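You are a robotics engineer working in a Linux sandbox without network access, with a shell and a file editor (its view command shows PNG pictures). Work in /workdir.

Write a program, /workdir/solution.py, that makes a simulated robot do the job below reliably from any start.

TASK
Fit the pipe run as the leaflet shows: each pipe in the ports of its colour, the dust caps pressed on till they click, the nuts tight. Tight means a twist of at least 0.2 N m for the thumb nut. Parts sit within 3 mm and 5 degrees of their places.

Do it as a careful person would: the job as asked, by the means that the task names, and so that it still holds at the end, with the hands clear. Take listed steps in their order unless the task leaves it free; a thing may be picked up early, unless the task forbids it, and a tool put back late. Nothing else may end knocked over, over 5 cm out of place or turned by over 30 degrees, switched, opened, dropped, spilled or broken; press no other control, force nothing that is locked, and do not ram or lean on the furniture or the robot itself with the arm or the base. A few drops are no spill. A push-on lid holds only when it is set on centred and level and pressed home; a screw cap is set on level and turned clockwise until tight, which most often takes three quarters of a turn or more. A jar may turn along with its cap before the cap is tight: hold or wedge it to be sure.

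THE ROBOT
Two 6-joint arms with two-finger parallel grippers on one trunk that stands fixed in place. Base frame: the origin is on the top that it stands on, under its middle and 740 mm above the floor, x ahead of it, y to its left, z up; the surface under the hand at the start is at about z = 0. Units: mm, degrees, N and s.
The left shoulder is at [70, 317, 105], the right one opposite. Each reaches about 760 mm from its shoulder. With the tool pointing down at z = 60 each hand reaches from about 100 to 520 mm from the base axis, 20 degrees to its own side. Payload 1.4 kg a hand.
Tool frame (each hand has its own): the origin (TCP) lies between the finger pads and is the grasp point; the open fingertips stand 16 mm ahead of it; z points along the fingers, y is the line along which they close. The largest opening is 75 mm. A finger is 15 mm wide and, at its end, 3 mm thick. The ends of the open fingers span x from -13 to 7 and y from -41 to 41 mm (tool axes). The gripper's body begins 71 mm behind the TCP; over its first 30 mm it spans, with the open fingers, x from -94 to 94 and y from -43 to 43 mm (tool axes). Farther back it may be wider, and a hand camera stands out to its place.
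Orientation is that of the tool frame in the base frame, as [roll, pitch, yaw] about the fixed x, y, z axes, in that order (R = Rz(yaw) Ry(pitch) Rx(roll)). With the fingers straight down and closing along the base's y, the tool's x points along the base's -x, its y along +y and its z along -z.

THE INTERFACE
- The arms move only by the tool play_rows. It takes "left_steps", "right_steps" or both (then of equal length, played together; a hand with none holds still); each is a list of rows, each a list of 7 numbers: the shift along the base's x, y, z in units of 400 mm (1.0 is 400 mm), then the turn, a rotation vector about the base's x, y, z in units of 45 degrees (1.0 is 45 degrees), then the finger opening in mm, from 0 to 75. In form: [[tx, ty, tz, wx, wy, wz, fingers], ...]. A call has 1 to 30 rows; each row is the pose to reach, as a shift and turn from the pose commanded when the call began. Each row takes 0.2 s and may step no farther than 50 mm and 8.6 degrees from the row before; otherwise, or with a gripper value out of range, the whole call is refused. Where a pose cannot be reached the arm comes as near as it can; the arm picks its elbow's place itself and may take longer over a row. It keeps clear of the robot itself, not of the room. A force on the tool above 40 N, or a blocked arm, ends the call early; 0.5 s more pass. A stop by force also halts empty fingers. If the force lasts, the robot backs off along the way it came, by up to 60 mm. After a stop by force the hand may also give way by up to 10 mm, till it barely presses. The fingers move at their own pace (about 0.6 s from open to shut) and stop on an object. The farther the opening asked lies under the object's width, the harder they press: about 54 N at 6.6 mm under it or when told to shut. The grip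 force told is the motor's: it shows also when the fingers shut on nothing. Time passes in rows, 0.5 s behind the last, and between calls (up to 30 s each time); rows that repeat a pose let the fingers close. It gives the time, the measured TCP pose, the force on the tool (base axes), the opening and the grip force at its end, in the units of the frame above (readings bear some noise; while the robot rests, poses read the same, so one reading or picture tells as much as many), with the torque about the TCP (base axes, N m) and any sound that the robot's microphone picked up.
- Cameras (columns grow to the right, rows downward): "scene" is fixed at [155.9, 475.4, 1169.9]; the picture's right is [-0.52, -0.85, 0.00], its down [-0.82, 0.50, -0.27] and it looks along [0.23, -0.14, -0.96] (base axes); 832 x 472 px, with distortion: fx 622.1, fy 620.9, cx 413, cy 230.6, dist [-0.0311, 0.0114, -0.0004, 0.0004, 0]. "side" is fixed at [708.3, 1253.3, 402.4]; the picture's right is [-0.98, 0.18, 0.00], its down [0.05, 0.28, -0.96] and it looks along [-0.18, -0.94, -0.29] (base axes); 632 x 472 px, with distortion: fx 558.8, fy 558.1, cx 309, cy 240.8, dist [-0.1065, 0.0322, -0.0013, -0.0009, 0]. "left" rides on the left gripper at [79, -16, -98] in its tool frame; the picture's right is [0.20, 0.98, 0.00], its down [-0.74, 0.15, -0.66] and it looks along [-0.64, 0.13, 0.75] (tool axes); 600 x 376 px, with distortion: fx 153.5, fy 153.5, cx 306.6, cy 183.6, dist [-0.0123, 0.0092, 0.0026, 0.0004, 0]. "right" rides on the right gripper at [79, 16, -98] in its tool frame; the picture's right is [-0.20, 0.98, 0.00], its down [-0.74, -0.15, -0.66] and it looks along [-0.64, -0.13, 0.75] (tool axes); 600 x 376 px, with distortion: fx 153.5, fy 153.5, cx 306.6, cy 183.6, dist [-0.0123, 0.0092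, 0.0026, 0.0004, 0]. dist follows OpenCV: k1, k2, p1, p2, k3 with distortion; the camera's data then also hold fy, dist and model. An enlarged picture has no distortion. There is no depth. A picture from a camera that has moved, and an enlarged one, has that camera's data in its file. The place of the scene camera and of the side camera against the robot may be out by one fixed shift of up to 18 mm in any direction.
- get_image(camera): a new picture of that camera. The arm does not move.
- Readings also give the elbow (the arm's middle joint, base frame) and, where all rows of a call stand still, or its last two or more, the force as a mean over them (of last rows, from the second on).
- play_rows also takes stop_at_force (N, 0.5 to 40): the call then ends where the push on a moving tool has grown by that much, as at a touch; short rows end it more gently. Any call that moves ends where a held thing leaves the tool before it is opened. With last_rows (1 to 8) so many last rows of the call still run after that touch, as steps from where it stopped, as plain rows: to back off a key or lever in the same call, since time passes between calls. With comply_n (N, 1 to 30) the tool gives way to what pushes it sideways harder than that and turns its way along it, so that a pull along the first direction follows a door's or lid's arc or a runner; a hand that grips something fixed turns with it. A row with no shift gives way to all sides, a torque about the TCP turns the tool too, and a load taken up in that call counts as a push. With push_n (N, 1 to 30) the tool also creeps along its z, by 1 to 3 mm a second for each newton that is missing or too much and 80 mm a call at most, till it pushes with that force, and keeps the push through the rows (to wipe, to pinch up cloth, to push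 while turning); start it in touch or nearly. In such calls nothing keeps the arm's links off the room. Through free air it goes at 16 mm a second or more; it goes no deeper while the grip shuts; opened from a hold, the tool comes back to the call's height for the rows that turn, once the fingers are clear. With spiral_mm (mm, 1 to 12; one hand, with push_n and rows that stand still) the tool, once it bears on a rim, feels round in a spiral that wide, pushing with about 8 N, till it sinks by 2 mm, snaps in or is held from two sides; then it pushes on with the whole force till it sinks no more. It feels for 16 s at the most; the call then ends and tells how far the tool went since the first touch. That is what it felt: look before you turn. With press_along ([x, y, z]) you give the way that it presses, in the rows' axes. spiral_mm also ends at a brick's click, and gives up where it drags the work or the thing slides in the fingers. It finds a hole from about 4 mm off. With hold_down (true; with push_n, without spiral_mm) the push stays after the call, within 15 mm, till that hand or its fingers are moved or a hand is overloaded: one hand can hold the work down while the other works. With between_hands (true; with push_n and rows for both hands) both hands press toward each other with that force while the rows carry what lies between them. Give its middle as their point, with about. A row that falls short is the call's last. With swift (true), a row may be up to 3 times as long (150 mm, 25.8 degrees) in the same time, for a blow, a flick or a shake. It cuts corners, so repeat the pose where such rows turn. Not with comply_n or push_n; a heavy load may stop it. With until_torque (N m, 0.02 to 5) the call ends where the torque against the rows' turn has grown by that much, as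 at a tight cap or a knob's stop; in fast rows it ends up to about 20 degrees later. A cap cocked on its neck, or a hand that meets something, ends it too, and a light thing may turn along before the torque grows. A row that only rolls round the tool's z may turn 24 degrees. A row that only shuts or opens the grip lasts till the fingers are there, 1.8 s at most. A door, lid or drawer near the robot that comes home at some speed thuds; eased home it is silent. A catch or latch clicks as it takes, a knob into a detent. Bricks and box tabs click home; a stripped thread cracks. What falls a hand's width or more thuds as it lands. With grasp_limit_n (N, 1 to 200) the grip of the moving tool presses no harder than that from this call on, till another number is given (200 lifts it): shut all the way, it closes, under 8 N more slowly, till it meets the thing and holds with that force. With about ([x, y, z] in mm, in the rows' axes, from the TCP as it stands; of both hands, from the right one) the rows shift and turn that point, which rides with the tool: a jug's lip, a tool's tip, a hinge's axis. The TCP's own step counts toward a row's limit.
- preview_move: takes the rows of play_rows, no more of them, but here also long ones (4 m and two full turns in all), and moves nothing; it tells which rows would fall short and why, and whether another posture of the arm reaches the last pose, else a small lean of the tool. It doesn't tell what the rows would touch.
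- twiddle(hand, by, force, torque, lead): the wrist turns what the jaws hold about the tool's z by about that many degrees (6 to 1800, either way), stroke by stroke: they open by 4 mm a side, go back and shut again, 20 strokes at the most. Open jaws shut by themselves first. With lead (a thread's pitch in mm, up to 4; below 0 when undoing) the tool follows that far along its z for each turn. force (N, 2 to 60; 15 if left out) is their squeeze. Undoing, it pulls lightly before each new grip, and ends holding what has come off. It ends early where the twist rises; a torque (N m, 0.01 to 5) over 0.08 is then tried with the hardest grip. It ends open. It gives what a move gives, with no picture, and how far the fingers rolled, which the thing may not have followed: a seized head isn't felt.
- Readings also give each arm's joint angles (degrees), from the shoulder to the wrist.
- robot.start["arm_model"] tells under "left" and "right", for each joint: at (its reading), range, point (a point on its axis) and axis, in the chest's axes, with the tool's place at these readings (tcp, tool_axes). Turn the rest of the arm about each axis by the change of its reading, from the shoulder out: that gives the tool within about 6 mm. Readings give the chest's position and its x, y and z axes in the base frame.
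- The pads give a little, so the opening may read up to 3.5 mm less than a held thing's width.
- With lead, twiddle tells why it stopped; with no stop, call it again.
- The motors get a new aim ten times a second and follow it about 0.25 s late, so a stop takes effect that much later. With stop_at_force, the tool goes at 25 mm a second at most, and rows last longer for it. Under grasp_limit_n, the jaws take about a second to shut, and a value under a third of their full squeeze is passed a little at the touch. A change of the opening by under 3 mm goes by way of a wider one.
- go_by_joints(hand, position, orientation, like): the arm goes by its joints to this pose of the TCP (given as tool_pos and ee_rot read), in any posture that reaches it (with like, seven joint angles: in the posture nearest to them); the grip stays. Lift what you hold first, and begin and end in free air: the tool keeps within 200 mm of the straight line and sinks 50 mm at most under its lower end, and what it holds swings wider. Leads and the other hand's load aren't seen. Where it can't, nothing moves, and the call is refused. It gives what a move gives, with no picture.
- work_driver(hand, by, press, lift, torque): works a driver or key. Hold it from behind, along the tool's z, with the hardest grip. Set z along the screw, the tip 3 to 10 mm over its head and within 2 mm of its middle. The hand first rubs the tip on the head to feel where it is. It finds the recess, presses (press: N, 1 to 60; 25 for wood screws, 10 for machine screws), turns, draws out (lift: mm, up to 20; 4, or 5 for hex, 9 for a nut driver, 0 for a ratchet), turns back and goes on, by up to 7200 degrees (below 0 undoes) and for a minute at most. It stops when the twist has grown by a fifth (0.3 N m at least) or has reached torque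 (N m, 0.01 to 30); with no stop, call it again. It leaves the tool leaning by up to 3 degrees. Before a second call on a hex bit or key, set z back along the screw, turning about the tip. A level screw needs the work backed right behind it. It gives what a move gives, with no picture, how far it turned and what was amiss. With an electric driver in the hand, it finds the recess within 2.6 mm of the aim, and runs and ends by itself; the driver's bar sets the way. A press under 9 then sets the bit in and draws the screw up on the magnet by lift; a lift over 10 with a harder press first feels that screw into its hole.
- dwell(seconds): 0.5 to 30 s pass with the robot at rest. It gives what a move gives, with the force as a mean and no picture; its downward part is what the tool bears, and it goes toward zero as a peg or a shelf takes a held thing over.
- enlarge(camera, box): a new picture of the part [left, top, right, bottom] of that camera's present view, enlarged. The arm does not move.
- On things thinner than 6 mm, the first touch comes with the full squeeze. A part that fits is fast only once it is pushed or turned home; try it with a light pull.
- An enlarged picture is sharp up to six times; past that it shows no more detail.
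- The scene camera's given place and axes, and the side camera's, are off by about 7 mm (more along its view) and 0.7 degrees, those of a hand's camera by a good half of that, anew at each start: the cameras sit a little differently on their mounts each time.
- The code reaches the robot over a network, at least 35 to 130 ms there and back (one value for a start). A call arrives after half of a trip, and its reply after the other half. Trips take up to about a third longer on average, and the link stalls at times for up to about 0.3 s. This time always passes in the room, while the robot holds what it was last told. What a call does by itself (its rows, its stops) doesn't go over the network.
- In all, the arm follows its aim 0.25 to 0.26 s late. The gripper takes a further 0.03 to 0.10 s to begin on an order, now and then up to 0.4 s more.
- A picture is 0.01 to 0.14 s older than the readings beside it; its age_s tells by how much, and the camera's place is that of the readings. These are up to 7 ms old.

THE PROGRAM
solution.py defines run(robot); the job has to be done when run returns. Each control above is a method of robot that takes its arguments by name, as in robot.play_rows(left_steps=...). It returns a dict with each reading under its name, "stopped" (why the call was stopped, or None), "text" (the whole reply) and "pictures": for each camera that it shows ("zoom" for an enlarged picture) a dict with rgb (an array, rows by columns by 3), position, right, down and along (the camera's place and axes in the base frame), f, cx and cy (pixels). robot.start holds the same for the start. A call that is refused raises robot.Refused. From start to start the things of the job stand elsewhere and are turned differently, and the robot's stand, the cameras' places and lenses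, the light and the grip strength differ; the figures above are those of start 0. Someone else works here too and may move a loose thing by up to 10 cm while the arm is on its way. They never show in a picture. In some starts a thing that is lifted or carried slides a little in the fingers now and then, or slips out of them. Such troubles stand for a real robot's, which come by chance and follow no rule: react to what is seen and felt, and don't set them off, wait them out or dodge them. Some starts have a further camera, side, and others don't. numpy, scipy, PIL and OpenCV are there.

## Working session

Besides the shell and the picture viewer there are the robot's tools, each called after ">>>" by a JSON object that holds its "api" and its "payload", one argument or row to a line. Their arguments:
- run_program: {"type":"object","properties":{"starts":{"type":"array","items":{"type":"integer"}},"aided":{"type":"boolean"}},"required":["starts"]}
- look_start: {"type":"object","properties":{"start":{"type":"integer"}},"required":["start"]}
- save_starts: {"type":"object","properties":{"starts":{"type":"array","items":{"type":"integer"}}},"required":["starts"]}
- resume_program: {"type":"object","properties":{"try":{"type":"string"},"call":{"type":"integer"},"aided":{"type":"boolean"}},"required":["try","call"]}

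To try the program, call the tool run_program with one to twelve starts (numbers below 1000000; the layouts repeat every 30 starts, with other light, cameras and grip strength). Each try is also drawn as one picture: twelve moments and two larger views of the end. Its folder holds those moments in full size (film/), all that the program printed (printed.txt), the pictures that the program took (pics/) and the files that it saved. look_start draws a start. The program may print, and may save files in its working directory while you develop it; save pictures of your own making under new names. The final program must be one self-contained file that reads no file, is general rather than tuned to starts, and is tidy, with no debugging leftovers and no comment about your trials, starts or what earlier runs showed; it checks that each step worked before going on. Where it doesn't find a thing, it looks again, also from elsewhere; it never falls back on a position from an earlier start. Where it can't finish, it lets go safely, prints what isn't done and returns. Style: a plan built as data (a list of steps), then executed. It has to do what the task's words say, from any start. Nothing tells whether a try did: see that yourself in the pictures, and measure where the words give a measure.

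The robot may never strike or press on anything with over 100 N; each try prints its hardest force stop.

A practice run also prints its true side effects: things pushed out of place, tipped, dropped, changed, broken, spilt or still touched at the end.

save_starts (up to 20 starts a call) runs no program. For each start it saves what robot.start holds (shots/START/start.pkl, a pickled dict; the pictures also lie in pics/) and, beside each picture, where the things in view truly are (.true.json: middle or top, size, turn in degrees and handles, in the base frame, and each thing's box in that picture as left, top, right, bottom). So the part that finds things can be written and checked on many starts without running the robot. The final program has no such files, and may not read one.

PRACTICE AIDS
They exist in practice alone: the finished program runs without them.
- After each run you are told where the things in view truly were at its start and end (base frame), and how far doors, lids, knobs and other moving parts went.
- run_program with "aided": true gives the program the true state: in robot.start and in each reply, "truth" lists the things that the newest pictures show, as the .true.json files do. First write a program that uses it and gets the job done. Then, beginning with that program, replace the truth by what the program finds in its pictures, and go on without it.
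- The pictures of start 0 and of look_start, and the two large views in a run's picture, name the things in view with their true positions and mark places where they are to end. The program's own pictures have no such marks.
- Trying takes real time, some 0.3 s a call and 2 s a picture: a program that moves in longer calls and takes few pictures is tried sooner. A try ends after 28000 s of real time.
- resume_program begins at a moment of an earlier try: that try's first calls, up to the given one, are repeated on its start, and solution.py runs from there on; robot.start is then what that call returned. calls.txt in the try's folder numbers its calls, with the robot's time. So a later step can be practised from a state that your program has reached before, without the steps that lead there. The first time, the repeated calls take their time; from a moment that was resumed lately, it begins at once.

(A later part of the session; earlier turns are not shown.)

```bash
cd /workdir && for s in 3 13 15 14 1; do echo "== $s"; grep -E " carry |ON RIM|SEATED|SLID" runs/017_start$s/log.txt | awk '/ carry /{c=$0;p=0;next} /ON RIM/||(/SEATED/&&0){if(!p){print substr(c,1,110);p=1} print substr($0,1,100)}'; grep SEATED runs/017_start$s/log.txt | grep -E "\[ ?[2-9]\.| [2-9]\.[0-9]+ ?\]"; done
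```

```text
== 3
[299 419s] carry yellow pipe left 0 [  0. -32.   0.] [-11.71   0.     5.94] from [337. 361.  39.] to [ 297. -2
[345 477s] ON RIM 0.00 0.00 [ 1.12  0.36 13.74  1.11  0.16 11.46]
[370 505s] ON RIM 0.00 0.00 [ 1.89  0.66 14.64  1.87  0.54 12.21]
[401 540s] ON RIM 0.00 1.50 [ 0.75  1.36 13.    0.72  1.13  9.41]
[428 570s] ON RIM 0.00 -1.50 [ 1.16 -1.12 14.29  1.12  0.33 10.31]
[459 604s] ON RIM 0.00 3.00 [ 0.91  3.28 13.33  0.87  0.26 10.08]
[485 633s] ON RIM 0.00 -3.00 [ 0.37 -3.04 12.53  0.31 -0.28  8.68]
[510 660s] ON RIM 1.50 0.00 [ 1.27 -0.3  12.95  1.24  0.93  9.23]
[1149 1812s] carry thumb nut right 0 [  0. -20.   0.] [-3.08  0.   22.43] from [ 411. -704.    0.] to [ 243. -
[1176 1855s] ON RIM 0.00 0.00 [ 0.06  0.78 16.5 ]
[541 694s] SEATED yellow pipe [3.59 2.75]
== 13
[179 258s] carry dust cap left 0 [  0. -40.   0.] [-5.79  0.   21.26] from [ 149. -240.   -0.] to [238. 327.  
[208 303s] ON RIM 0.00 0.00 [ 0.18 -0.42 14.25]
[352 479s] carry yellow pipe left 0 [0. 0. 0.] [-8.  0.  7.] from [334. 420.  34.] to [301. 180.  58.] tilt 0.
[381 514s] ON RIM 0.00 0.00 [ 1.48 -1.2   9.09  1.44 -0.3  13.37]
[393 525s] ON RIM 0.00 0.00 [ 0.52  0.26 15.1   0.51  0.21 13.01]
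[406 537s] ON RIM 0.00 1.50 [ 0.8   1.7  13.82  0.8   1.75 12.71]
== 15
[145 231s] carry dust cap left 0 [0. 0. 0.] [ 0.   0.  20.5] from [237.  87.  -0.] to [249. 426.  34.] tilt 0.
[170 267s] ON RIM 0.00 0.00 [-0.82  0.14  8.7 ]
[180 277s] ON RIM 0.00 0.00 [-0.28  0.    8.99]
[594 815s] carry green pipe left 0 [8. 0. 0.] [-92.    -0.97   6.93] from [343. 668.  62.] to [294. 278.  82.]
[622 850s] ON RIM 0.00 0.00 [ 0.31 -1.1  10.8   0.29 -0.84 13.81]
[955 1532s] carry thumb nut left 0 [ 0. -8.  0.] [-1.25  0.   21.82] from [391.  16.   0.] to [253. 323.  98.]
[979 1567s] ON RIM 0.00 0.00 [ 2.12 -1.25 12.88]
[425 610s] SEATED blue pipe [ 3.05 -0.06]
[438 625s] SEATED blue pipe [ 2.39 -0.05]
== 14
[391 544s] SEATED blue pipe [2.4  0.15]
[407 563s] SEATED blue pipe [ 2.41 -0.05]
[421 578s] SEATED blue pipe [ 2.52 -0.04]
== 1
[110 153s] carry dust cap left 0 [0. 0. 0.] [ 0.   0.  20.5] from [132. -95.  -0.] to [362. 130.  34.] tilt 0.
[139 194s] ON RIM 0.00 0.00 [-0.07 -0.09  8.67]
```

```bash
cd /workdir && sed -n '/^\[299 /,/^\[372 /p' runs/017_start3/log.txt | grep -v -E "shows|step" | cut -c1-150; grep -E "carry yellow|set down" runs/017_start3/log.txt | cut -c1-170;  sed -n '/^\[51[0-9] /,/^\[541 /p' runs/017_start3/log.txt | grep -E "step|lower|hold" | sed -E 's/lag \[[^]]*\] //' | cut -c1-150 | tail -12
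```

```text
[299 419s] correct r black block pic [299] ok sup 0.51 n 111 moved [-0.5 -0.  -1.5  0.  -1.1  0.3] at [ 297. -264.   39.]
[299 419s] SEATED black block [-2.54 -0.45]
[299 419s] SNAP 6 yellow pipe
[299 419s] plan yellow pipe 0 direct left 6.75 first None
[299 419s] carry yellow pipe left 0 [  0. -32.   0.] [-11.71   0.     5.94] from [337. 361.  39.] to [ 297. -219.   58.] tilt 0.06
[304 430s] correct l yellow pipe pic [304] ok sup 0.74 n 135 moved [-1.5 -0.8 -6.6  0.2  0.4 -0.5] at [336. 360.  32.]
[306 431s] correct l yellow pipe pic [306] ok sup 0.78 n 157 moved [-0.6  0.9  0.2  0.4  0.2  0.1] at [335. 361.  33.]
[307 433s] grasp miss [-0.98  0.21  1.92] push 1.26
[308 434s] grasp miss [1.01 0.48 0.8 ] push 1.88
[309 436s] closed 10.80 56.00 off [ 1.28 -0.    0.12 -0.19  0.27  0.  ]
[311 438s] hold across 2.93 sup 0.78 [ 0.85  0.1   1.68  0.01 -0.53 -0.22] SLID
[311 438s] correct l yellow pipe pic [311] ok sup 0.77 n 125 moved [ 0.1  0.  -0.   0.  -0.  -0. ] at [334. 361.  60.]
[311 438s] off plan [-0.34  0.12 -0.74 -0.09 -0.3   0.21] room [24.92 12.42] gap [13.93 10.2  45.37]
[314 446s] hold across 1.28 sup 0.64 [-0.72  0.06 -0.09 -0.07  0.47  0.12] 
[314 446s] correct l yellow pipe pic [314] ok sup 0.65 n 120 moved [-0.3 -0.1 -0.1 -0.1  0.3  0.1] at [ 294. -217.   85.]
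[315 446s] correct l base plate pic [315] ok sup 0.54 n 213 moved [-4.4  8.3 -3.7 -0.5  0.1  0.3] at [ 306. -215.   -4.]
[317 449s] hold across 1.11 sup 0.60 [-1.1  -0.07  0.16 -0.05  0.12  0.22] 
[317 449s] correct l yellow pipe pic [317] ok sup 0.53 n 125 moved [-0.3 -0.   0.  -0.1  0.   0.1] at [ 298. -217.   74.]
[318 449s] correct l base plate pic [318] ok sup 0.67 n 290 moved [ 0.6 -0.6  1.3  0.   0.1  0.1] at [ 299. -218.    1.]
[320 450s] hold across 1.75 sup 0.63 [-1.69 -0.15  0.23 -0.01  0.64  0.35] SLID
[320 450s] correct l yellow pipe pic [320] ok sup 0.67 n 120 moved [-0.6 -0.1  0.1 -0.   0.2  0.1] at [ 298. -214.   72.]
[320 450s] off plan [ 1.94 -0.22 -2.59 -0.16  0.92 -0.3 ] room [25.51 13.67] gap [15.83  8.76 45.03]
[321 450s] correct l base plate pic [321] ok sup 0.59 n 320 moved [ 0.  -0.5 -0.6 -0.  -0.1 -0.1] at [ 299. -218.   -1.]
[323 453s] hold across 0.36 sup 0.69 [-0.35 -0.03  0.04  0.    0.12  0.06] 
[323 453s] correct l yellow pipe pic [323] ok sup 0.69 n 122 moved [-0.2 -0.   0.  -0.   0.1  0. ] at [ 299. -214.   71.]
[324 453s] correct l base plate pic [324] ok sup 0.61 n 301 moved [-0.3 -0.  -0.3  0.   0.   0. ] at [ 299. -218.   -0.]
[345 477s] hold across 1.18 sup 0.62 [ 0.23  0.01 -0.01 -0.01  0.63  0.08] 
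[345 477s] correct l yellow pipe pic [345] ok sup 0.52 n 121 moved [ 0.  -0.   0.2 -0.   0.  -0. ] at [ 300. -219.   71.]
[345 477s] ON RIM 0.00 0.00 [ 1.12  0.36 13.74  1.11  0.16 11.46]
[348 480s] hold across 0.93 sup 0.64 [ 1.08  0.05 -0.3  -0.06  0.27 -0.09] 
[348 480s] correct l yellow pipe pic [348] ok sup 0.55 n 125 moved [ 0.2 -0.   0.  -0.1  0.  -0.1] at [ 298. -217.   80.]
[349 480s] correct l base plate pic [349] ok sup 0.65 n 207 moved [ 0.7 -0.6 -0.3  0.  -0.1 -0.1] at [ 299. -219.   -0.]
[370 505s] hold across 1.43 sup 0.63 [ 0.29  0.01 -0.32 -0.03  0.63  0.06] 
[370 505s] correct l yellow pipe pic [370] ok sup 0.53 n 116 moved [ 0.   0.  -0.  -0.   0.1  0. ] at [ 300. -220.   71.]
[370 505s] ON RIM 0.00 0.00 [ 1.89  0.66 14.64  1.87  0.54 12.21]
[379 515s] hold across 1.30 sup 0.65 [ 0.18  0.04 -0.28  0.01  0.55  0.09] 
[379 515s] correct l yellow pipe pic [379] ok sup 0.56 n 115 moved [ 0.   0.  -0.  -0.   0.1  0. ] at [ 300. -217.   75.]
[380 515s] correct l base plate pic [380] ok sup 0.56 n 273 moved [ 0.3 -0.5  0.6  0.  -0.1 -0. ] at [ 299. -218.    1.]
[401 540s] hold across 0.82 sup 0.64 [ 0.58  0.02 -0.26 -0.04  0.39  0.08] 
[401 540s] correct l yellow pipe pic [401] ok sup 0.59 n 122 moved [ 0.1  0.  -0.  -0.   0.1  0. ] at [ 301. -219.   69.]
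[401 540s] ON RIM 0.00 1.50 [ 0.75  1.36 13.    0.72  1.13  9.41]
[406 545s] hold across 1.42 sup 0.69 [ 1.53  0.01 -0.39 -0.05 -0.13 -0.18] 
[406 545s] correct l yellow pipe pic [406] ok sup 0.60 n 125 moved [ 0.3  0.  -0.1 -0.  -0.  -0. ] at [ 301. -219.   78.]
[407 545s] correct l base plate pic [407] ok sup 0.56 n 242 moved [-0.4  0.5 -0.   0.  -0.1  0. ] at [ 300. -218.    0.]
[428 570s] hold across 0.85 sup 0.62 [-0.24  0.02 -0.07 -0.01  0.32  0.18] 
[428 570s] correct l yellow pipe pic [428] ok sup 0.60 n 115 moved [-0.   0.  -0.  -0.   0.1  0. ] at [ 299. -220.   70.]
[428 570s] ON RIM 0.00 -1.50 [ 1.16 -1.12 14.29  1.12  0.33 10.31]
[437 580s] hold across 0.54 sup 0.63 [ 0.53  0.05 -0.05 -0.03 -0.16 -0.02] 
[437 580s] correct l yellow pipe pic [437] ok sup 0.61 n 117 moved [ 0.1  0.  -0.  -0.1 -0.  -0. ] at [ 298. -218.   78.]
[438 580s] correct l base plate pic [438] ok sup 0.57 n 257 moved [ 0.1  0.2 -0.8 -0.1  0.   0. ] at [ 299. -218.   -1.]
[459 604s] hold across 0.58 sup 0.64 [ 0.21  0.07 -0.17 -0.05  0.25 -0.  ] 
[459 604s] correct l yellow pipe pic [459] ok sup 0.59 n 118 moved [ 0.1  0.  -0.  -0.   0.  -0. ] at [ 301. -219.   70.]
[459 604s] ON RIM 0.00 3.00 [ 0.91  3.28 13.33  0.87  0.26 10.08]
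[463 608s] hold across 0.63 sup 0.70 [ 0.7   0.06 -0.28 -0.   -0.02 -0.12] 
[463 608s] correct l yellow pipe pic [463] ok sup 0.64 n 114 moved [ 0.1  0.  -0.  -0.   0.  -0. ] at [ 298. -218.   79.]
[464 608s] correct l base plate pic [464] ok sup 0.58 n 262 moved [ 0.1 -0.4  0.3 -0.  -0.1 -0. ] at [ 299. -218.    0.]
[485 633s] hold across 1.29 sup 0.66 [-0.78 -0.05 -0.13  0.    0.46  0.08] 
[485 633s] correct l yellow pipe pic [485] ok sup 0.63 n 113 moved [-0. -0. -0. -0.  0. -0.] at [ 299. -219.   69.]
[485 633s] ON RIM 0.00 -3.00 [ 0.37 -3.04 12.53  0.31 -0.28  8.68]
[488 636s] hold across 1.55 sup 0.69 [ 1.24  0.01 -0.22 -0.03 -0.6  -0.35] SLID
[488 636s] correct l yellow pipe pic [488] ok sup 0.69 n 123 moved [ 0.3 -0.  -0.   0.  -0.1 -0.1] at [ 301. -220.   83.]
[488 636s] off plan [ 0.27 -0.11 -1.22  0.45  0.73 -0.04] room [27.84 16.95] gap [14.29  9.3  45.22]
[489 636s] correct l base plate pic [489] ok sup 0.64 n 213 moved [ 2.7 -1.3  1.8  0.  -0.3 -0.2] at [ 298. -221.    2.]
[510 660s] hold across 2.04 sup 0.61 [-0.2  -0.13  0.1   0.    1.03  0.3 ] SLID
[510 660s] correct l yellow pipe pic [510] ok sup 0.63 n 119 moved [-0.5 -0.1  0.1  0.   0.1  0.1] at [ 301. -220.   69.]
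[510 660s] ON RIM 1.50 0.00 [ 1.27 -0.3  12.95  1.24  0.93  9.23]
[519 670s] hold across 0.90 sup 0.69 [ 0.88 -0.06  0.03 -0.01 -0.2  -0.15] 
[519 670s] correct l yellow pipe pic [519] ok sup 0.68 n 116 moved [ 0.4  0.  -0.1 -0.  -0.1 -0.1] at [ 301. -219.   78.]
[520 670s] correct l base plate pic [520] ok sup 0.53 n 222 moved [-1.9  1.2 -0.8 -0.   0.1  0.1] at [ 300. -216.   -1.]
[533 685s] hold across 0.69 sup 0.68 [-0.76  0.07  0.33 -0.09  0.23  0.16] 
[533 685s] correct l yellow pipe pic [533] ok sup 0.66 n 117 moved [-0.2  0.   0.1 -0.1  0.   0.1] at [ 300. -218.   60.]
[534 687s] press 3 [-1.83  0.11  5.04 -2.03  0.72 -4.11] F [-0.2  0.2  4.1] push 1.59 []
[535 688s] press 6 [-2.75 -0.06  2.21 -3.01  0.61 -8.23] F [ 1.5 -0.9  9.8] push 4.74 []
[536 690s] press 10 [ -3.16   0.09   0.76  -3.46   0.95 -10.45] F [-0.1  0.9 12.8] push 8.80 []
[540 694s] correct l base plate pic [540] ok sup 0.70 n 366 moved [ 0.3  0.1 -0.2 -0.  -0.   0.1] at [ 299. -218.   -0.]
[541 694s] correct l yellow pipe pic [541] ok sup 0.68 n 145 moved [ 0.2  0.4  3.2 -0.1  0.2 -0. ] at [ 300. -218.   61.]
[541 694s] SEATED yellow pipe [3.59 2.75]
[543 697s] grasp miss [0.54 1.5  0.83] push 0.93
[544 698s] closed 10.80 55.90 off [-0.79 -0.    1.52  0.15  0.07  0.  ]
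[546 699s] hold across 6.74 sup 0.70 [-2.48  0.12 -5.21 -0.05  0.52  0.06] SLID
[546 699s] correct l yellow pipe pic [546] ok sup 0.70 n 115 moved [-0.   0.1 -0.2 -0.1  0.1  0.1] at [ 299. -217.   57.]
[547 701s] press 6 [-1.58  0.06 -0.48 -1.62  0.77 -4.15] F [ 2.1 -2.  10.3] push 4.52 []
[548 702s] press 12 [-2.41  0.09 -2.38 -2.47  0.89 -7.32] F [-2.8  6.3 13.2] push 10.58 []
[549 704s] press 18 [ -3.43  -0.22  -4.6   -3.52   0.43 -10.78] F [-1.6  1.5 22. ] push 16.80 []
[553 708s] correct l base plate pic [553] ok sup 0.71 n 322 moved [-0.  -0.4 -0.6 -0.   0.   0. ] at [ 299. -218.   -1.]
[554 708s] correct l yellow pipe pic [554] ok sup 0.62 n 135 moved [-0.   0.7  0.7 -0.4  0.4 -0.1] at [ 300. -218.   59.]
[554 708s] SEATED yellow pipe [1.48 0.01]
[554 708s] SNAP 7 blue pipe
[554 708s] plan blue pipe 0 direct right 4.21 first None
[554 708s] carry blue pipe right 0 [8. 0. 0.] [-21.    -0.97   6.93] from [330.  60.  41.] to [ 329. -218.   58.] tilt 0.06
[561 728s] correct r blue pipe pic [561] ok sup 0.83 n 126 moved [ 3.7  0.5  1.  -0.1 -0.9  0.2] at [334.  60.  42.]
[563 730s] correct r blue pipe pic [563] ok sup 0.80 n 144 moved [-1.6  1.  -0.4  0.2 -0.2  0.1] at [332.  61.  41.]
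[564 731s] grasp miss [0.13 0.02 2.51] push -0.36
[565 733s] grasp miss [1.69 1.82 1.63] push 0.49
[566 734s] grasp miss [-0.06 -0.28 -1.41] push -0.25
[567 735s] grasp miss [-0.36 -0.51 -1.03] push -7.67
[568 736s] closed 10.90 55.90 off [-0.29  0.   -0.95 -0.45 -0.44 -0.  ]
[570 738s] hold across 0.38 sup 0.81 [0.26 0.01 0.57 0.01 0.14 0.06] 
[570 738s] correct r blue pipe pic [570] ok sup 0.81 n 100 moved [ 0.3 -0.   0.4  0.   0.1  0.1] at [332.  61.  71.]
[570 738s] off plan [-0.7   0.08 -1.32 -0.49 -0.34 -0.05] room [12.6  12.63] gap [ 4.74  6.46 45.84]
[574 745s] hold across 0.74 sup 0.75 [-0.39 -0.06  0.48  0.01  0.18 -0.32] 
[574 745s] correct r blue pipe pic [574] ok sup 0.73 n 98 moved [-0.2 -0.1  0.3  0.1  0.2 -0.2] at [ 327. -217.   90.]
[575 745s] correct r base plate pic [575] ok sup 0.71 n 421 moved [ 0.2 -0.4 -0.3  0.4 -0.1  0. ] at [ 299. -218.   -0.]
[577 747s] hold across 0.71 sup 0.76 [-0.37 -0.11  0.49  0.03  0.45 -0.08] 
[577 747s] correct r blue pipe pic [577] ok sup 0.74 n 94 moved [-0.1 -0.1  0.1  0.1  0.2 -0.1] at [ 327. -218.   79.]
[578 747s] correct r base plate pic [578] ok sup 0.70 n 408 moved [ 0.2  0.3 -0.  -0.  -0.  -0. ] at [ 300. -218.   -0.]
[592 763s] hold across 1.88 sup 0.74 [-0.17 -0.2   0.6   0.04 -0.7  -0.33] SLID
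[592 763s] correct r blue pipe pic [592] ok sup 0.74 n 97 moved [-0.  -0.1  0.   0.   0.1 -0.1] at [ 332. -217.   64.]
[593 765s] lower [-0.35  0.57  1.11 -0.36  0.42  0.8 ] push -9.56
[594 766s] press 3 [-0.3   0.21  0.41 -0.3   0.36  0.16] F [0.7 0.4 4.5] push 2.09 ['heard: snap']
[598 770s] correct r base plate pic [598] ok sup 0.70 n 443 moved [ 0.1  1.7 -0.1  0.4 -0.  -0. ] at [ 301. -218.   -0.]
[599 770s] correct r blue pipe pic [599] ok sup 0.79 n 108 moved [-0.   0.3  0.3 -0.1  0.3 -0. ] at [ 330. -218.   58.]
[599 770s] SEATED blue pipe [ 0.84 -0.18]
[599 770s] SNAP 8 red pipe
[599 770s] plan red pipe 0 direct left 8.66 first None
[599 770s] carry red pipe left 0 [  0. -24.   0.] [-84.85   0.     6.39] from [416. 246.  35.] to [ 269. -218.   58.] tilt 0.06
[604 782s] correct l red pipe pic [604] ok sup 0.77 n 87 moved [-3.   0.2 -0.6  0.4  0.3 -0. ] at [418. 244.  35.]
[606 784s] correct l red pipe pic [606] ok sup 0.75 n 104 moved [ 0.3 -0.1  0.2 -0.2 -0.2  0. ] at [418. 245.  35.]
[607 786s] grasp miss [-1.97 -0.13  1.42] push 2.67
[608 787s] grasp miss [-0.6  -0.32 -1.92] push 0.49
[609 789s] grasp miss [-0.19 -0.33 -0.98] push -8.10
[610 790s] closed 11.20 55.70 off [-0.5   0.   -0.86  0.16  0.09  0.  ]
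[612 792s] hold across 2.10 sup 0.63 [ 0.09  0.02  1.34  0.27 -0.41 -0.17] SLID
[612 792s] correct l red pipe pic [612] ok sup 0.66 n 61 moved [ 0.2  0.1 -0.   0.1 -0.1  0. ] at [414. 245.  59.]
[612 792s] off plan [-1.04  0.32 -1.31 -0.09 -0.41  0.28] room [37.69 30.19] gap [10.57  6.67 44.83]
[616 800s] hold across 0.39 sup 0.72 [-0.01  0.04  0.14  0.11 -0.11  0.02] 
[616 800s] correct l red pipe pic [616] ok sup 0.72 n 60 moved [ 0.   0.   0.   0.1 -0.1  0. ] at [ 267. -216.   81.]
[617 800s] correct l base plate pic [617] ok sup 0.73 n 675 moved [-1.9 -0.8 -1.7 -0.2  0.3  0.1] at [ 298. -216.   -2.]
[619 802s] hold across 0.73 sup 0.74 [-0.11 -0.    0.21  0.08 -0.28  0.03] 
[619 802s] correct l red pipe pic [619] ok sup 0.74 n 61 moved [-0.   0.   0.2  0.1 -0.2  0. ] at [ 268. -219.   75.]
[620 802s] correct l base plate pic [620] ok sup 0.75 n 642 moved [ 1.   0.7  1.3  0.  -0.  -0. ] at [ 300. -219.    1.]
[622 803s] hold across 0.64 sup 0.69 [-0.02  0.04  0.3   0.   -0.18  0.01] 
[622 803s] correct l red pipe pic [622] ok sup 0.68 n 61 moved [ 0.   0.   0.1  0.  -0.1  0. ] at [ 269. -221.   80.]
[623 803s] correct l base plate pic [623] ok sup 0.75 n 696 moved [-1.1 -0.6 -1.  -0.1 -0.   0.1] at [ 299. -217.   -1.]
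[644 828s] hold across 0.71 sup 0.76 [-0.24  0.08 -0.3  -0.05  0.16  0.09] 
[644 828s] correct l red pipe pic [644] ok sup 0.76 n 49 moved [-0.   0.  -0.  -0.   0.1  0. ] at [ 270. -220.   60.]
[645 830s] press 3 [ 0.33  0.08 -0.12  0.15  0.27 -8.87] F [-1.8  1.5  2. ] push -0.09 []
[649 834s] correct l base plate pic [649] ok sup 0.74 n 666 moved [ 1.2 -0.2  0.8  0.  -0.2  0.1] at [ 299. -219.    1.]
[650 834s] correct l red pipe pic [650] ok sup 0.62 n 97 moved [ 0.1 -0.7  0.1 -0.3  0.3  0.3] at [ 269. -218.   58.]
[650 834s] SEATED red pipe [ 0.53 -0.38]
[650 834s] SNAP 9 brown block
[650 834s] plan brown block 0 direct right 3.78 first None
[650 834s] carry brown block right 0 [ 0. -4.  0.] [-16.63   0.    26.45] from [ 445. -529.    0.] to [ 299. -173.   58.] tilt 0.06
[656 849s] correct r brown block pic [656] ok sup 0.70 n 169 moved [ 0.7  2.2  1.1  0.   0.2 -0.3] at [ 445. -531.    1.]
[658 851s] correct r brown block pic [658] ok sup 0.62 n 189 moved [-0.7 -1.4 -0.1  0.   0.1  0.2] at [ 445. -530.   -0.]
[659 853s] grasp miss [0.04 0.41 3.82] push 1.04
[660 854s] grasp miss [-1.02  0.74 -2.61] push 0.15
[661 855s] grasp miss [ 0.01  0.26 -2.08] push -8.60
[662 856s] grasp miss [ 0.05  0.23 -1.8 ] push -9.54
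[663 858s] grasp miss [-2.07  1.45 -1.5 ] push -10.40
[665 860s] closed 21.50 56.10 off [-0.39 -0.    2.37  0.   -0.12  0.  ]
[667 862s] hold across 0.65 sup 0.76 [ 0.38  0.09  0.27  0.11 -0.25 -0.22] 
[667 862s] correct r brown block pic [667] ok sup 0.76 n 164 moved [ 0.3  0.   0.2  0.1 -0.2 -0.2] at [ 445. -529.   27.]
[667 862s] off plan [-0.68  0.07  2.23 -0.09 -0.34  0.21] room [26.31 10.94] gap [ 7.46 25.   69.73]
[670 868s] hold across 0.49 sup 0.69 [ 0.13  0.33  0.36  0.06 -0.09 -0.07] 
[670 868s] correct r brown block pic [670] ok sup 0.70 n 155 moved [-0.1  0.1  0.1  0.1  0.  -0.1] at [ 298. -171.  125.]
[671 868s] correct r base plate pic [671] ok sup 0.66 n 663 moved [ 0.2  0.3  0.2  0.  -0.   0. ] at [ 299. -218.    0.]
[673 869s] hold across 0.09 sup 0.71 [-0.18  0.11  0.23  0.06  0.16 -0.04] 
[673 869s] correct r brown block pic [673] ok sup 0.71 n 158 moved [-0.1  0.1  0.1  0.1  0.1 -0. ] at [ 298. -172.  114.]
[674 869s] correct r base plate pic [674] ok sup 0.65 n 685 moved [ 0.3 -0.3 -0.1 -0.1 -0.  -0. ] at [ 299. -218.   -0.]
[687 884s] hold across 0.07 sup 0.68 [-0.2   0.    0.25  0.04  0.16 -0.03] 
[687 884s] correct r brown block pic [687] ok sup 0.68 n 158 moved [-0.1  0.   0.1  0.   0.1 -0. ] at [ 299. -173.   97.]
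[688 886s] lower [-0.48 -0.57 21.79 -0.48 -0.56 21.  ] push -11.84
< truncated lines 164-365 >
...st 0.12 M [0.19, 0.17, 0.07] 25.80 27.30
[1031 1528s] turned twist 0.17 M [0.25, -0.26, 0.08] 25.80 27.10
[1031 1528s] turns 5.42 False
[1035 1539s] turned twist 0.15 M [0.03, 0.32, 0.09] 26.20 27.40
[1036 1542s] turned twist 0.13 M [0.16, 0.08, 0.08] 26.20 27.60
[1037 1545s] turned twist 0.49 M [0.05, -0.06, 0.42] 25.50 24.60
[1037 1545s] turns 5.96 True
[1041 1555s] twist 0.39 turned 0.16 0.34
[1042 1557s] twist 0.65 turned 0.68 0.51
[1043 1558s] twist 0.65 turned 0.74 0.50
[1044 1559s] twist 0.65 turned 0.61 0.52
[1048 1564s] correct r base plate pic [1048] ok sup 0.59 n 227 moved [ 0.7  2.7 -0.3  0.5 -0.1 -0.1] at [ 302. -219.   -0.]
[1049 1564s] correct r thumb nut pic [1049] ok sup 0.61 n 106 moved [ 0.6 -0.4  0.   0.4  0.6  0. ] at [ 355. -173.   98.]
[1049 1564s] SEATED thumb nut [0.1]
[1049 1564s] SNAP 16 thumb nut
[1049 1564s] plan thumb nut 0 direct right 5.26 first None
[1049 1564s] carry thumb nut right 0 [  0. -12.   0.] [-1.87  0.   22.11] from [ 339. -704.    0.] to [ 355. -263.   98.] tilt 0.08
[1052 1576s] correct r thumb nut pic [1052] ok sup 0.61 n 123 moved [ 1.2  1.   0.5 -0.  -0.   0. ] at [ 340. -703.    1.]
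[1054 1578s] correct r thumb nut pic [1054] ok sup 0.62 n 128 moved [-2.4 -0.3  0.3  0.  -0.1  0. ] at [ 338. -704.    0.]
[1055 1579s] grasp miss [-0.91  1.11  3.42] push 1.87
[1056 1581s] grasp miss [-1.26  1.83 -4.15] push 0.56
[1057 1582s] grasp miss [-0.95  1.36 -3.3 ] push -8.40
[1058 1583s] grasp miss [-0.81  1.14 -2.68] push -9.28
[1059 1584s] grasp miss [ 0.98 -1.46  2.32] push -8.45
[1061 1587s] closed 25.90 55.90 off [-1.49 -0.    1.83 -0.   -0.09  0.  ]
[1063 1589s] hold across 1.38 sup 0.68 [ 2.24 -0.12 -0.32  0.05 -0.79 -0.01] 
[1063 1589s] correct r thumb nut pic [1063] ok sup 0.66 n 110 moved [ 1.2  0.1  0.3  0.  -0.2  0. ] at [ 339. -704.   30.]
[1063 1589s] off plan [-2.68  0.09  1.77 -0.02 -0.25 -0.  ] room [25.73 19.46] gap [  5.7   25.   103.66]
[1067 1596s] hold across 0.53 sup 0.63 [-0.47 -0.44  0.58  0.12  0.09 -0.07] 
[1067 1596s] correct r thumb nut pic [1067] ok sup 0.63 n 104 moved [ 0.3 -0.  -0.2 -0.  -0.  -0. ] at [ 355. -264.  126.]
[1068 1596s] correct r base plate pic [1068] ok sup 0.72 n 211 moved [-0.3 -1.   0.1 -0.4  0.1  0. ] at [ 298. -218.    0.]
[1070 1598s] hold across 0.12 sup 0.65 [ 0.72 -0.07 -0.57  0.01 -0.17 -0.01] 
[1070 1598s] correct r thumb nut pic [1070] ok sup 0.64 n 102 moved [ 0.2 -0.  -0.1  0.  -0.  -0. ] at [ 355. -263.  115.]
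[1071 1598s] correct r base plate pic [1071] ok sup 0.77 n 210 moved [-0.5  0.7  0.2 -0.1  0.1  0. ] at [ 300. -218.    0.]
[1079 1609s] nut pulled 6.56 1.07 [-7.5  0.5 -9.2] ['heard: snap']
[1082 1614s] stroke right 27 [  -0.    -0.  -142.5]
[1086 1622s] correct r base plate pic [1086] ok sup 0.69 n 344 moved [-0.5 -0.1  0.9  0.2  0.  -0.1] at [ 299. -218.    1.]
[1087 1622s] correct r thumb nut pic [1087] ok sup 0.61 n 132 moved [-0.3 -0.5 -0.2  0.2 -0.  -0. ] at [ 355. -263.  105.]
[1089 1625s] grasp miss [-0.03 -0.08  2.55] push -8.57
[1090 1626s] grasp miss [ 0.17 -0.03  1.33] push 0.66
[1091 1627s] grasp miss [-0.48 -0.25  0.67] push 1.44
[1093 1635s] turned twist 0.16 M [0.16, -0.12, 0.06] 25.90 27.50
[1093 1635s] turns 0.54 False
[1097 1650s] turned twist 0.16 M [0.22, -0.26, 0.06] 26.10 32.30
[1097 1650s] turns 1.08 False
[1101 1666s] turned twist 0.19 M [0.21, -0.42, 0.08] 25.90 27.60
[1101 1666s] turns 1.62 False
[1105 1681s] turned twist 0.14 M [0.01, -0.25, 0.11] 26.30 27.40
[1105 1681s] turns 2.17 False
[1109 1696s] turned twist 0.20 M [0.2, -0.36, 0.05] 25.60 27.40
[1109 1696s] turns 2.71 False
[1113 1712s] turned twist 0.20 M [0.06, -0.32, 0.08] 26.20 27.30
[1113 1712s] turns 3.25 False
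[1117 1727s] turned twist 0.20 M [0.02, -0.38, 0.07] 25.50 27.40
[1117 1727s] turns 3.79 False
[1121 1743s] turned twist 0.18 M [0.05, -0.31, 0.1] 26.10 27.10
[1121 1743s] turns 4.33 False
[1125 1755s] turned twist 0.13 M [0.08, 0.22, 0.06] 25.80 27.40
[1126 1758s] turned twist 0.11 M [0.27, -0.15, 0.09] 25.80 26.90
[1127 1760s] turned twist 0.17 M [0.08, -0.36, 0.06] 25.80 27.30
[1127 1760s] turns 4.88 False
[1131 1772s] turned twist 0.14 M [0.14, 0.18, 0.08] 26.00 27.30
[1132 1775s] turned twist 0.14 M [0.2, -0.11, 0.11] 26.00 26.60
[1133 1778s] turned twist 0.13 M [0.12, -0.17, 0.09] 26.00 27.10
[1133 1778s] turns 5.42 False
[1137 1790s] turned twist 0.14 M [0.06, 0.22, 0.06] 25.90 27.10
[1138 1792s] turned twist 0.11 M [0.22, -0.2, 0.14] 25.90 26.30
[1139 1795s] turned twist 0.31 M [0.05, -0.13, 0.18] 26.20 26.70
[1139 1795s] turns 5.96 True
[1143 1806s] twist 0.39 turned 0.23 0.33
[1144 1807s] twist 0.65 turned 0.57 0.53
[1148 1812s] correct r base plate pic [1148] ok sup 0.64 n 361 moved [ 0.9  2.2 -0.7  0.6 -0.2 -0.1] at [ 301. -219.   -1.]
[1149 1812s] correct r thumb nut pic [1149] ok sup 0.58 n 129 moved [ 0.6 -0.6 -0.3  0.7  0.4 -0. ] at [ 356. -263.   98.]
[1149 1812s] SEATED thumb nut [-0.22]
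[1149 1812s] SNAP 17 thumb nut
[1149 1812s] plan thumb nut 0 direct right 5.64 first None
[1149 1812s] carry thumb nut right 0 [  0. -20.   0.] [-3.08  0.   22.43] from [ 411. -704.    0.] to [ 243. -174.   98.] tilt 0.08
[1152 1823s] correct r thumb nut pic [1152] ok sup 0.57 n 144 moved [ 0.9 -0.1  0.4 -0.   0.   0. ] at [ 411. -703.    0.]
[1154 1825s] correct r thumb nut pic [1154] ok sup 0.51 n 172 moved [-1.1  0.7  0.   0.   0.  -0. ] at [ 410. -704.    0.]
[1155 1827s] grasp miss [-1.22 -0.03  3.32] push -0.23
[1156 1828s] grasp miss [-0.25 -0.03 -2.92] push -1.03
[1157 1829s] grasp miss [-2.73  3.6  -2.68] push -7.40
[1158 1830s] grasp miss [-1.94  2.63 -0.51] push -7.79
[1159 1832s] grasp miss [ 1.08 -0.96  0.91] push -5.95
[1160 1833s] closed 25.40 56.20 off [ 1.67 -0.    0.36  0.    0.03 -0.  ]
[1162 1835s] hold across 1.43 sup 0.45 [ 1.97 -0.15  0.24  0.08  0.04  0.01] 
[1162 1835s] correct r thumb nut pic [1162] ok sup 0.44 n 149 moved [ 1.3  0.   0.6  0.1  0.1 -0. ] at [ 411. -705.   31.]
[1162 1835s] off plan [ 0.28 -0.02  0.19 -0.09  0.16  0.03] room [31.21 25.16] gap [  5.04  25.   102.81]
[1166 1844s] hold across 0.23 sup 0.59 [ 0.01 -0.18  0.15  0.07 -0.26  0.  ] 
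[1166 1844s] correct r thumb nut pic [1166] ok sup 0.58 n 120 moved [ 0.2  0.  -0.1  0.  -0.1 -0. ] at [ 240. -175.  126.]
[1167 1844s] correct r base plate pic [1167] ok sup 0.72 n 230 moved [ 0.6 -1.4 -0.5 -0.1 -0.1 -0. ] at [ 297. -219.   -0.]
[1169 1846s] hold across 0.08 sup 0.62 [ 0.53 -0.01 -0.4  -0.01 -0.3   0.  ] 
[1169 1846s] correct r thumb nut pic [1169] ok sup 0.62 n 132 moved [ 0.3 -0.  -0.1 -0.  -0.2  0. ] at [ 242. -174.  116.]
[1170 1846s] correct r base plate pic [1170] ok sup 0.72 n 202 moved [-0.3  0.5  0.3  0.1 -0.  -0. ] at [ 299. -218.    0.]
[1176 1855s] nut pulled 7.62 8.87 [-2.3 -2.5 -4.1] ['heard: snap']
[1176 1855s] ON RIM 0.00 0.00 [ 0.06  0.78 16.5 ]
[1177 1855s] hold across 0.45 sup 0.63 [ 0.14  0.3  -0.46 -0.04  0.12  0.  ] 
[1177 1855s] correct r thumb nut pic [1177] ok sup 0.63 n 135 moved [-0.  -0.   0.   0.1 -0.  -0. ] at [ 242. -173.  114.]
[1178 1855s] correct r base plate pic [1178] ok sup 0.66 n 427 moved [-0.1  1.7  0.2  0.4  0.1  0.1] at [ 301. -218.    0.]
[1191 1874s] nut pulled 6.63 0.67 [ -1.5  -5.3 -11.8] ['heard: snap']
[1194 1879s] stroke right 27 [  -0.   -0. -115.]
[1199 1889s] correct r base plate pic [1199] ok sup 0.64 n 156 moved [-0.3  0.2 -0.2  0.   0.  -0. ] at [ 299. -218.   -0.]
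[1200 1889s] correct r thumb nut pic [1200] ok sup 0.56 n 163 moved [-0.  -0.3  0.3  0.1  0.   0. ] at [ 243. -174.  105.]
[1202 1892s] grasp miss [-0.01 -0.15  2.77] push -10.11
[1203 1894s] grasp miss [0.33 0.26 0.4 ] push 0.07
[1205 1901s] turned twist 0.16 M [0.2, -0.12, 0.08] 25.90 26.40
[1205 1901s] turns 0.54 False
[1209 1917s] turned twist 0.11 M [0.25, -0.12, 0.11] 26.10 27.20
[1209 1917s] turns 1.08 False
[1213 1932s] turned twist 0.05 M [0.0, 0.03, 0.1] 25.80 27.10
[1213 1932s] turns 1.62 False
[1217 1948s] turned twist 0.11 M [0.06, -0.06, 0.11] 25.90 26.10
[1217 1948s] turns 2.17 False
[1221 1963s] turned twist 0.11 M [0.28, -0.14, 0.09] 25.90 27.20
[1221 1963s] turns 2.71 False
[1225 1979s] turned twist 0.06 M [0.17, -0.09, 0.08] 25.70 26.90
[1225 1979s] turns 3.25 False
[1229 1994s] turned twist 0.14 M [0.19, -0.21, 0.08] 26.20 27.10
[1229 1994s] turns 3.79 False
[1233 2010s] turned twist 0.12 M [0.29, -0.19, 0.08] 25.80 27.10
[1233 2010s] turns 4.33 False
[1237 2022s] turned twist 0.12 M [-0.04, 0.32, 0.09] 26.30 27.40
[1238 2024s] turned twist 0.11 M [0.19, -0.1, 0.1] 26.30 27.70
[1239 2027s] turned twist 0.11 M [0.31, -0.18, 0.1] 26.30 27.50
[1239 2027s] turns 4.88 False
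[1243 2039s] turned twist 0.10 M [-0.02, 0.25, 0.06] 25.50 27.50
[1244 2042s] turned twist 0.10 M [-0.04, 0.22, 0.06] 25.50 27.00
[1245 2044s] turned twist 0.07 M [0.31, -0.19, 0.11] 25.50 27.30
[1245 2044s] turns 5.42 False
[1249 2057s] turned twist 0.11 M [0.01, 0.32, 0.09] 26.30 27.30
[1250 2059s] turned twist 0.10 M [0.13, 0.08, 0.09] 26.30 27.50
[1251 2062s] turned twist 0.28 M [0.04, -0.06, 0.32] 26.30 27.10
[1251 2062s] turns 5.96 False
[1255 2074s] turned twist 0.33 M [-0.04, 0.04, 0.33] 25.80 27.40
[1255 2074s] turns 6.15 True
[1259 2081s] twist 0.39 turned 0.22 0.33
[1260 2082s] twist 0.65 turned 0.74 0.50
[1261 2084s] twist 0.65 turned 0.85 0.48
[1262 2085s] twist 0.65 turned 0.77 0.49
[1263 2087s] twist 0.65 turned 0.69 0.51
[1267 2091s] correct r base plate pic [1267] ok sup 0.71 n 226 moved [ 0.1  0.7 -0.5  0.1 -0.   0. ] at [ 300. -218.   -1.]
[1268 2091s] correct r thumb nut pic [1268] ok sup 0.60 n 155 moved [ 0.2 -0.1  0.2  0.   0.2  0. ] at [ 243. -174.   98.]
[1268 2091s] SEATED thumb nut [0.15]
[1268 2091s] SNAP 18 thumb nut
[1268 2091s] plan thumb nut 0 direct right 11.94 first None
[1268 2091s] carry thumb nut right 0 [0. 4. 0.] [ 0.63  0.   21.27] from [ 175. -286.    0.] to [ 243. -264.   98.] tilt 0.07
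[1273 2108s] correct r thumb nut pic [1273] ok sup 0.51 n 124 moved [-1.   1.4  1.  -0.   0.   0. ] at [ 174. -285.    1.]
[1275 2110s] correct r thumb nut pic [1275] ok sup 0.48 n 130 moved [-0.1  0.2  0.2  0.   0.   0. ] at [ 174. -285.    0.]
[1276 2112s] grasp miss [-0.71 -0.43  2.8 ] push 1.55
[1277 2113s] grasp miss [ 0.98 -0.46  0.72] push 8.04
[1278 2114s] closed 25.90 56.30 off [ 0.88 -0.    0.79 -0.   -0.35 -0.  ]
[1280 2116s] hold across 0.41 sup 0.44 [ 0.96  0.03 -0.99  0.01 -0.22 -0.  ] 
[1280 2116s] correct r thumb nut pic [1280] ok sup 0.44 n 118 moved [ 0.3  0.1 -0.3 -0.   0.1 -0. ] at [ 175. -285.   29.]
[1280 2116s] off plan [ 0.47  0.12  1.    0.03 -0.29  0.01] room [12.19  5.95] gap [  5.43  25.   103.43]
[1284 2123s] hold across 0.27 sup 0.62 [ 0.2  -0.09  0.17  0.03 -0.11  0.  ] 
[1284 2123s] correct r thumb nut pic [1284] ok sup 0.62 n 117 moved [ 0.1 -0.  -0.1  0.   0.   0. ] at [ 243. -263.  128.]
[1285 2123s] correct r base plate pic [1285] ok sup 0.71 n 472 moved [ 0.3 -1.5 -0.4 -0.3 -0.1  0. ] at [ 297. -219.   -0.]
[1287 2125s] hold across 0.03 sup 0.62 [ 0.13 -0.   -0.18  0.02 -0.28  0.  ] 
[1287 2125s] correct r thumb nut pic [1287] ok sup 0.62 n 113 moved [ 0. -0. -0.  0. -0.  0.] at [ 243. -263.  117.]
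[1288 2125s] correct r base plate pic [1288] ok sup 0.75 n 421 moved [-0.1  1.1  0.2  0.1  0.  -0. ] at [ 300. -218.    0.]
[1297 2138s] nut pulled 7.01 0.96 [ -9.7   0.2 -13.1] ['heard: snap']
[1300 2142s] stroke right 27 [  -0.   -0. -135.]
[1304 2151s] correct r base plate pic [1304] ok sup 0.70 n 231 moved [ 0.2 -0.4 -0.4 -0.2 -0.1 -0. ] at [ 298. -218.   -0.]
[1305 2151s] correct r thumb nut pic [1305] ok sup 0.61 n 130 moved [-0.5 -0.5  0.6  0.1 -0.1  0. ] at [ 243. -264.  106.]
[1307 2154s] grasp miss [-0.23 -0.01  2.53] push -11.43
[1308 2156s] grasp miss [-0.04 -0.15  0.09] push -0.90
[1310 2163s] turned twist 0.12 M [0.12, -0.14, 0.07] 26.00 26.50
[1310 2163s] turns 0.54 False
[1314 2179s] turned twist 0.11 M [0.2, -0.13, 0.11] 26.20 31.50
[1314 2179s] turns 1.08 False
[1318 2195s] turned twist 0.08 M [0.24, -0.14, 0.12] 26.00 27.40
[1318 2195s] turns 1.62 False
[1322 2210s] turned twist 0.13 M [0.09, -0.26, 0.08] 26.20 27.20
[1322 2210s] turns 2.17 False
[1326 2226s] turned twist 0.15 M [0.19, -0.27, 0.14] 25.60 27.30
[1326 2226s] turns 2.71 False
[1330 2242s] turned twist 0.11 M [0.21, -0.24, 0.11] 26.10 27.30
[1330 2242s] turns 3.25 False
[1334 2257s] turned twist 0.08 M [0.09, -0.05, 0.11] 25.90 27.60
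[1334 2257s] turns 3.79 False
[1338 2273s] turned twist 0.12 M [0.13, -0.3, 0.1] 26.20 27.90
[1338 2273s] turns 4.33 False
[1342 2285s] turned twist 0.11 M [0.03, 0.32, 0.06] 25.90 27.60
[1343 2288s] turned twist 0.11 M [0.16, -0.16, 0.05] 25.90 27.50
[1344 2290s] turned twist 0.13 M [0.21, -0.13, 0.09] 25.90 27.70
[1344 2290s] turns 4.88 False
[1348 2302s] turned twist 0.13 M [0.08, 0.3, 0.08] 26.30 27.50
[1349 2305s] turned twist 0.11 M [0.24, -0.13, 0.06] 26.30 27.00
[1350 2308s] turned twist 0.11 M [0.15, -0.28, 0.08] 26.30 27.70
[1350 2308s] turns 5.42 False
[1354 2320s] turned twist 0.12 M [-0.04, 0.18, 0.14] 25.90 27.60
[1355 2323s] turned twist 0.13 M [0.24, -0.1, 0.11] 25.90 27.00
[1356 2325s] turned twist 0.49 M [0.0, -0.04, 0.41] 26.30 29.80
[1356 2325s] turns 5.96 True
[1360 2336s] twist 0.39 turned 0.21 0.33
[1361 2337s] twist 0.65 turned 0.73 0.50
[1362 2339s] twist 0.65 turned 0.62 0.52
[1366 2343s] correct r base plate pic [1366] ok sup 0.68 n 190 moved [-0.   1.5 -0.3  0.1  0.1 -0.2] at [ 300. -218.   -0.]
[1367 2343s] correct r thumb nut pic [1367] ok sup 0.64 n 130 moved [-0.1 -0.4  0.7  0.5  0.   0. ] at [ 243. -264.   99.]
[1367 2343s] SEATED thumb nut [0.69]
[121 171s] carry yellow pipe left 0 [0. 0. 0.] [-66.   0.   7.] from [247. -49.  36.] to [338. 360.  39.] tilt 0.00
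[147 222s] set down [-0.15  0.25 -4.46 -0.17  0.09 -7.32] 0.78
[299 419s] carry yellow pipe left 0 [  0. -32.   0.] [-11.71   0.     5.94] from [337. 361.  39.] to [ 297. -219.   58.] tilt 0.06
[522 673s] step 18.00 miss [-5.79 -2.56 19.79 -5.91 -2.49 12.65] F [-3.3  5.5 -4.6] push -6.27
[523 674s] step 17.00 miss [-1.5  -0.23 19.55 -1.53 -0.2  15.75] F [-1.6  2.8  0. ] push -0.74
[524 675s] step 17.65 miss [-1.42  0.34 19.56 -1.46 -0.11 15.8 ] F [-3.4  7.3 -2.5] push -1.41
[525 676s] step 17.68 miss [-0.82  0.67 19.67 -0.84  0.26 16.27] F [ 1.  -1.3  1.8] push -1.60
[526 678s] step 17.97 miss [-2.28 -0.72 23.08 -2.32 -0.59 18.82] F [ 1.7 -2.1 -0.4] push -6.35
[527 679s] step 18.95 miss [-2.37 -0.54 22.66 -2.41 -0.67 18.19] F [-0.6 -0.5  0.3] push -0.44
[528 680s] step 18.43 miss [-1.8  -0.1  20.57 -1.85 -0.35 16.04] F [-1.9  4.1 -1.1] push -0.34
[529 681s] step 16.30 miss [-2.35 -0.34 16.38 -2.44 -0.56 10.16] F [-2.1  4.  -1.2] push -1.21
[530 683s] step 11.27 miss [-1.23 -0.22 11.38 -1.36  0.12  4.18] F [-3.2  5.  -2.3] push -2.87
[531 684s] step 5.78 miss [-0.85  0.    9.25 -0.97  0.32  1.98] F [-2.9  4.8 -0.5] push -0.82
[532 685s] step 3.62 miss [-1.47 -0.14  6.12 -1.64  0.01 -2.29] F [-3.   5.8 -0.8] push -1.12
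[533 685s] hold across 0.69 sup 0.68 [-0.76  0.07  0.33 -0.09  0.23  0.16] 
```

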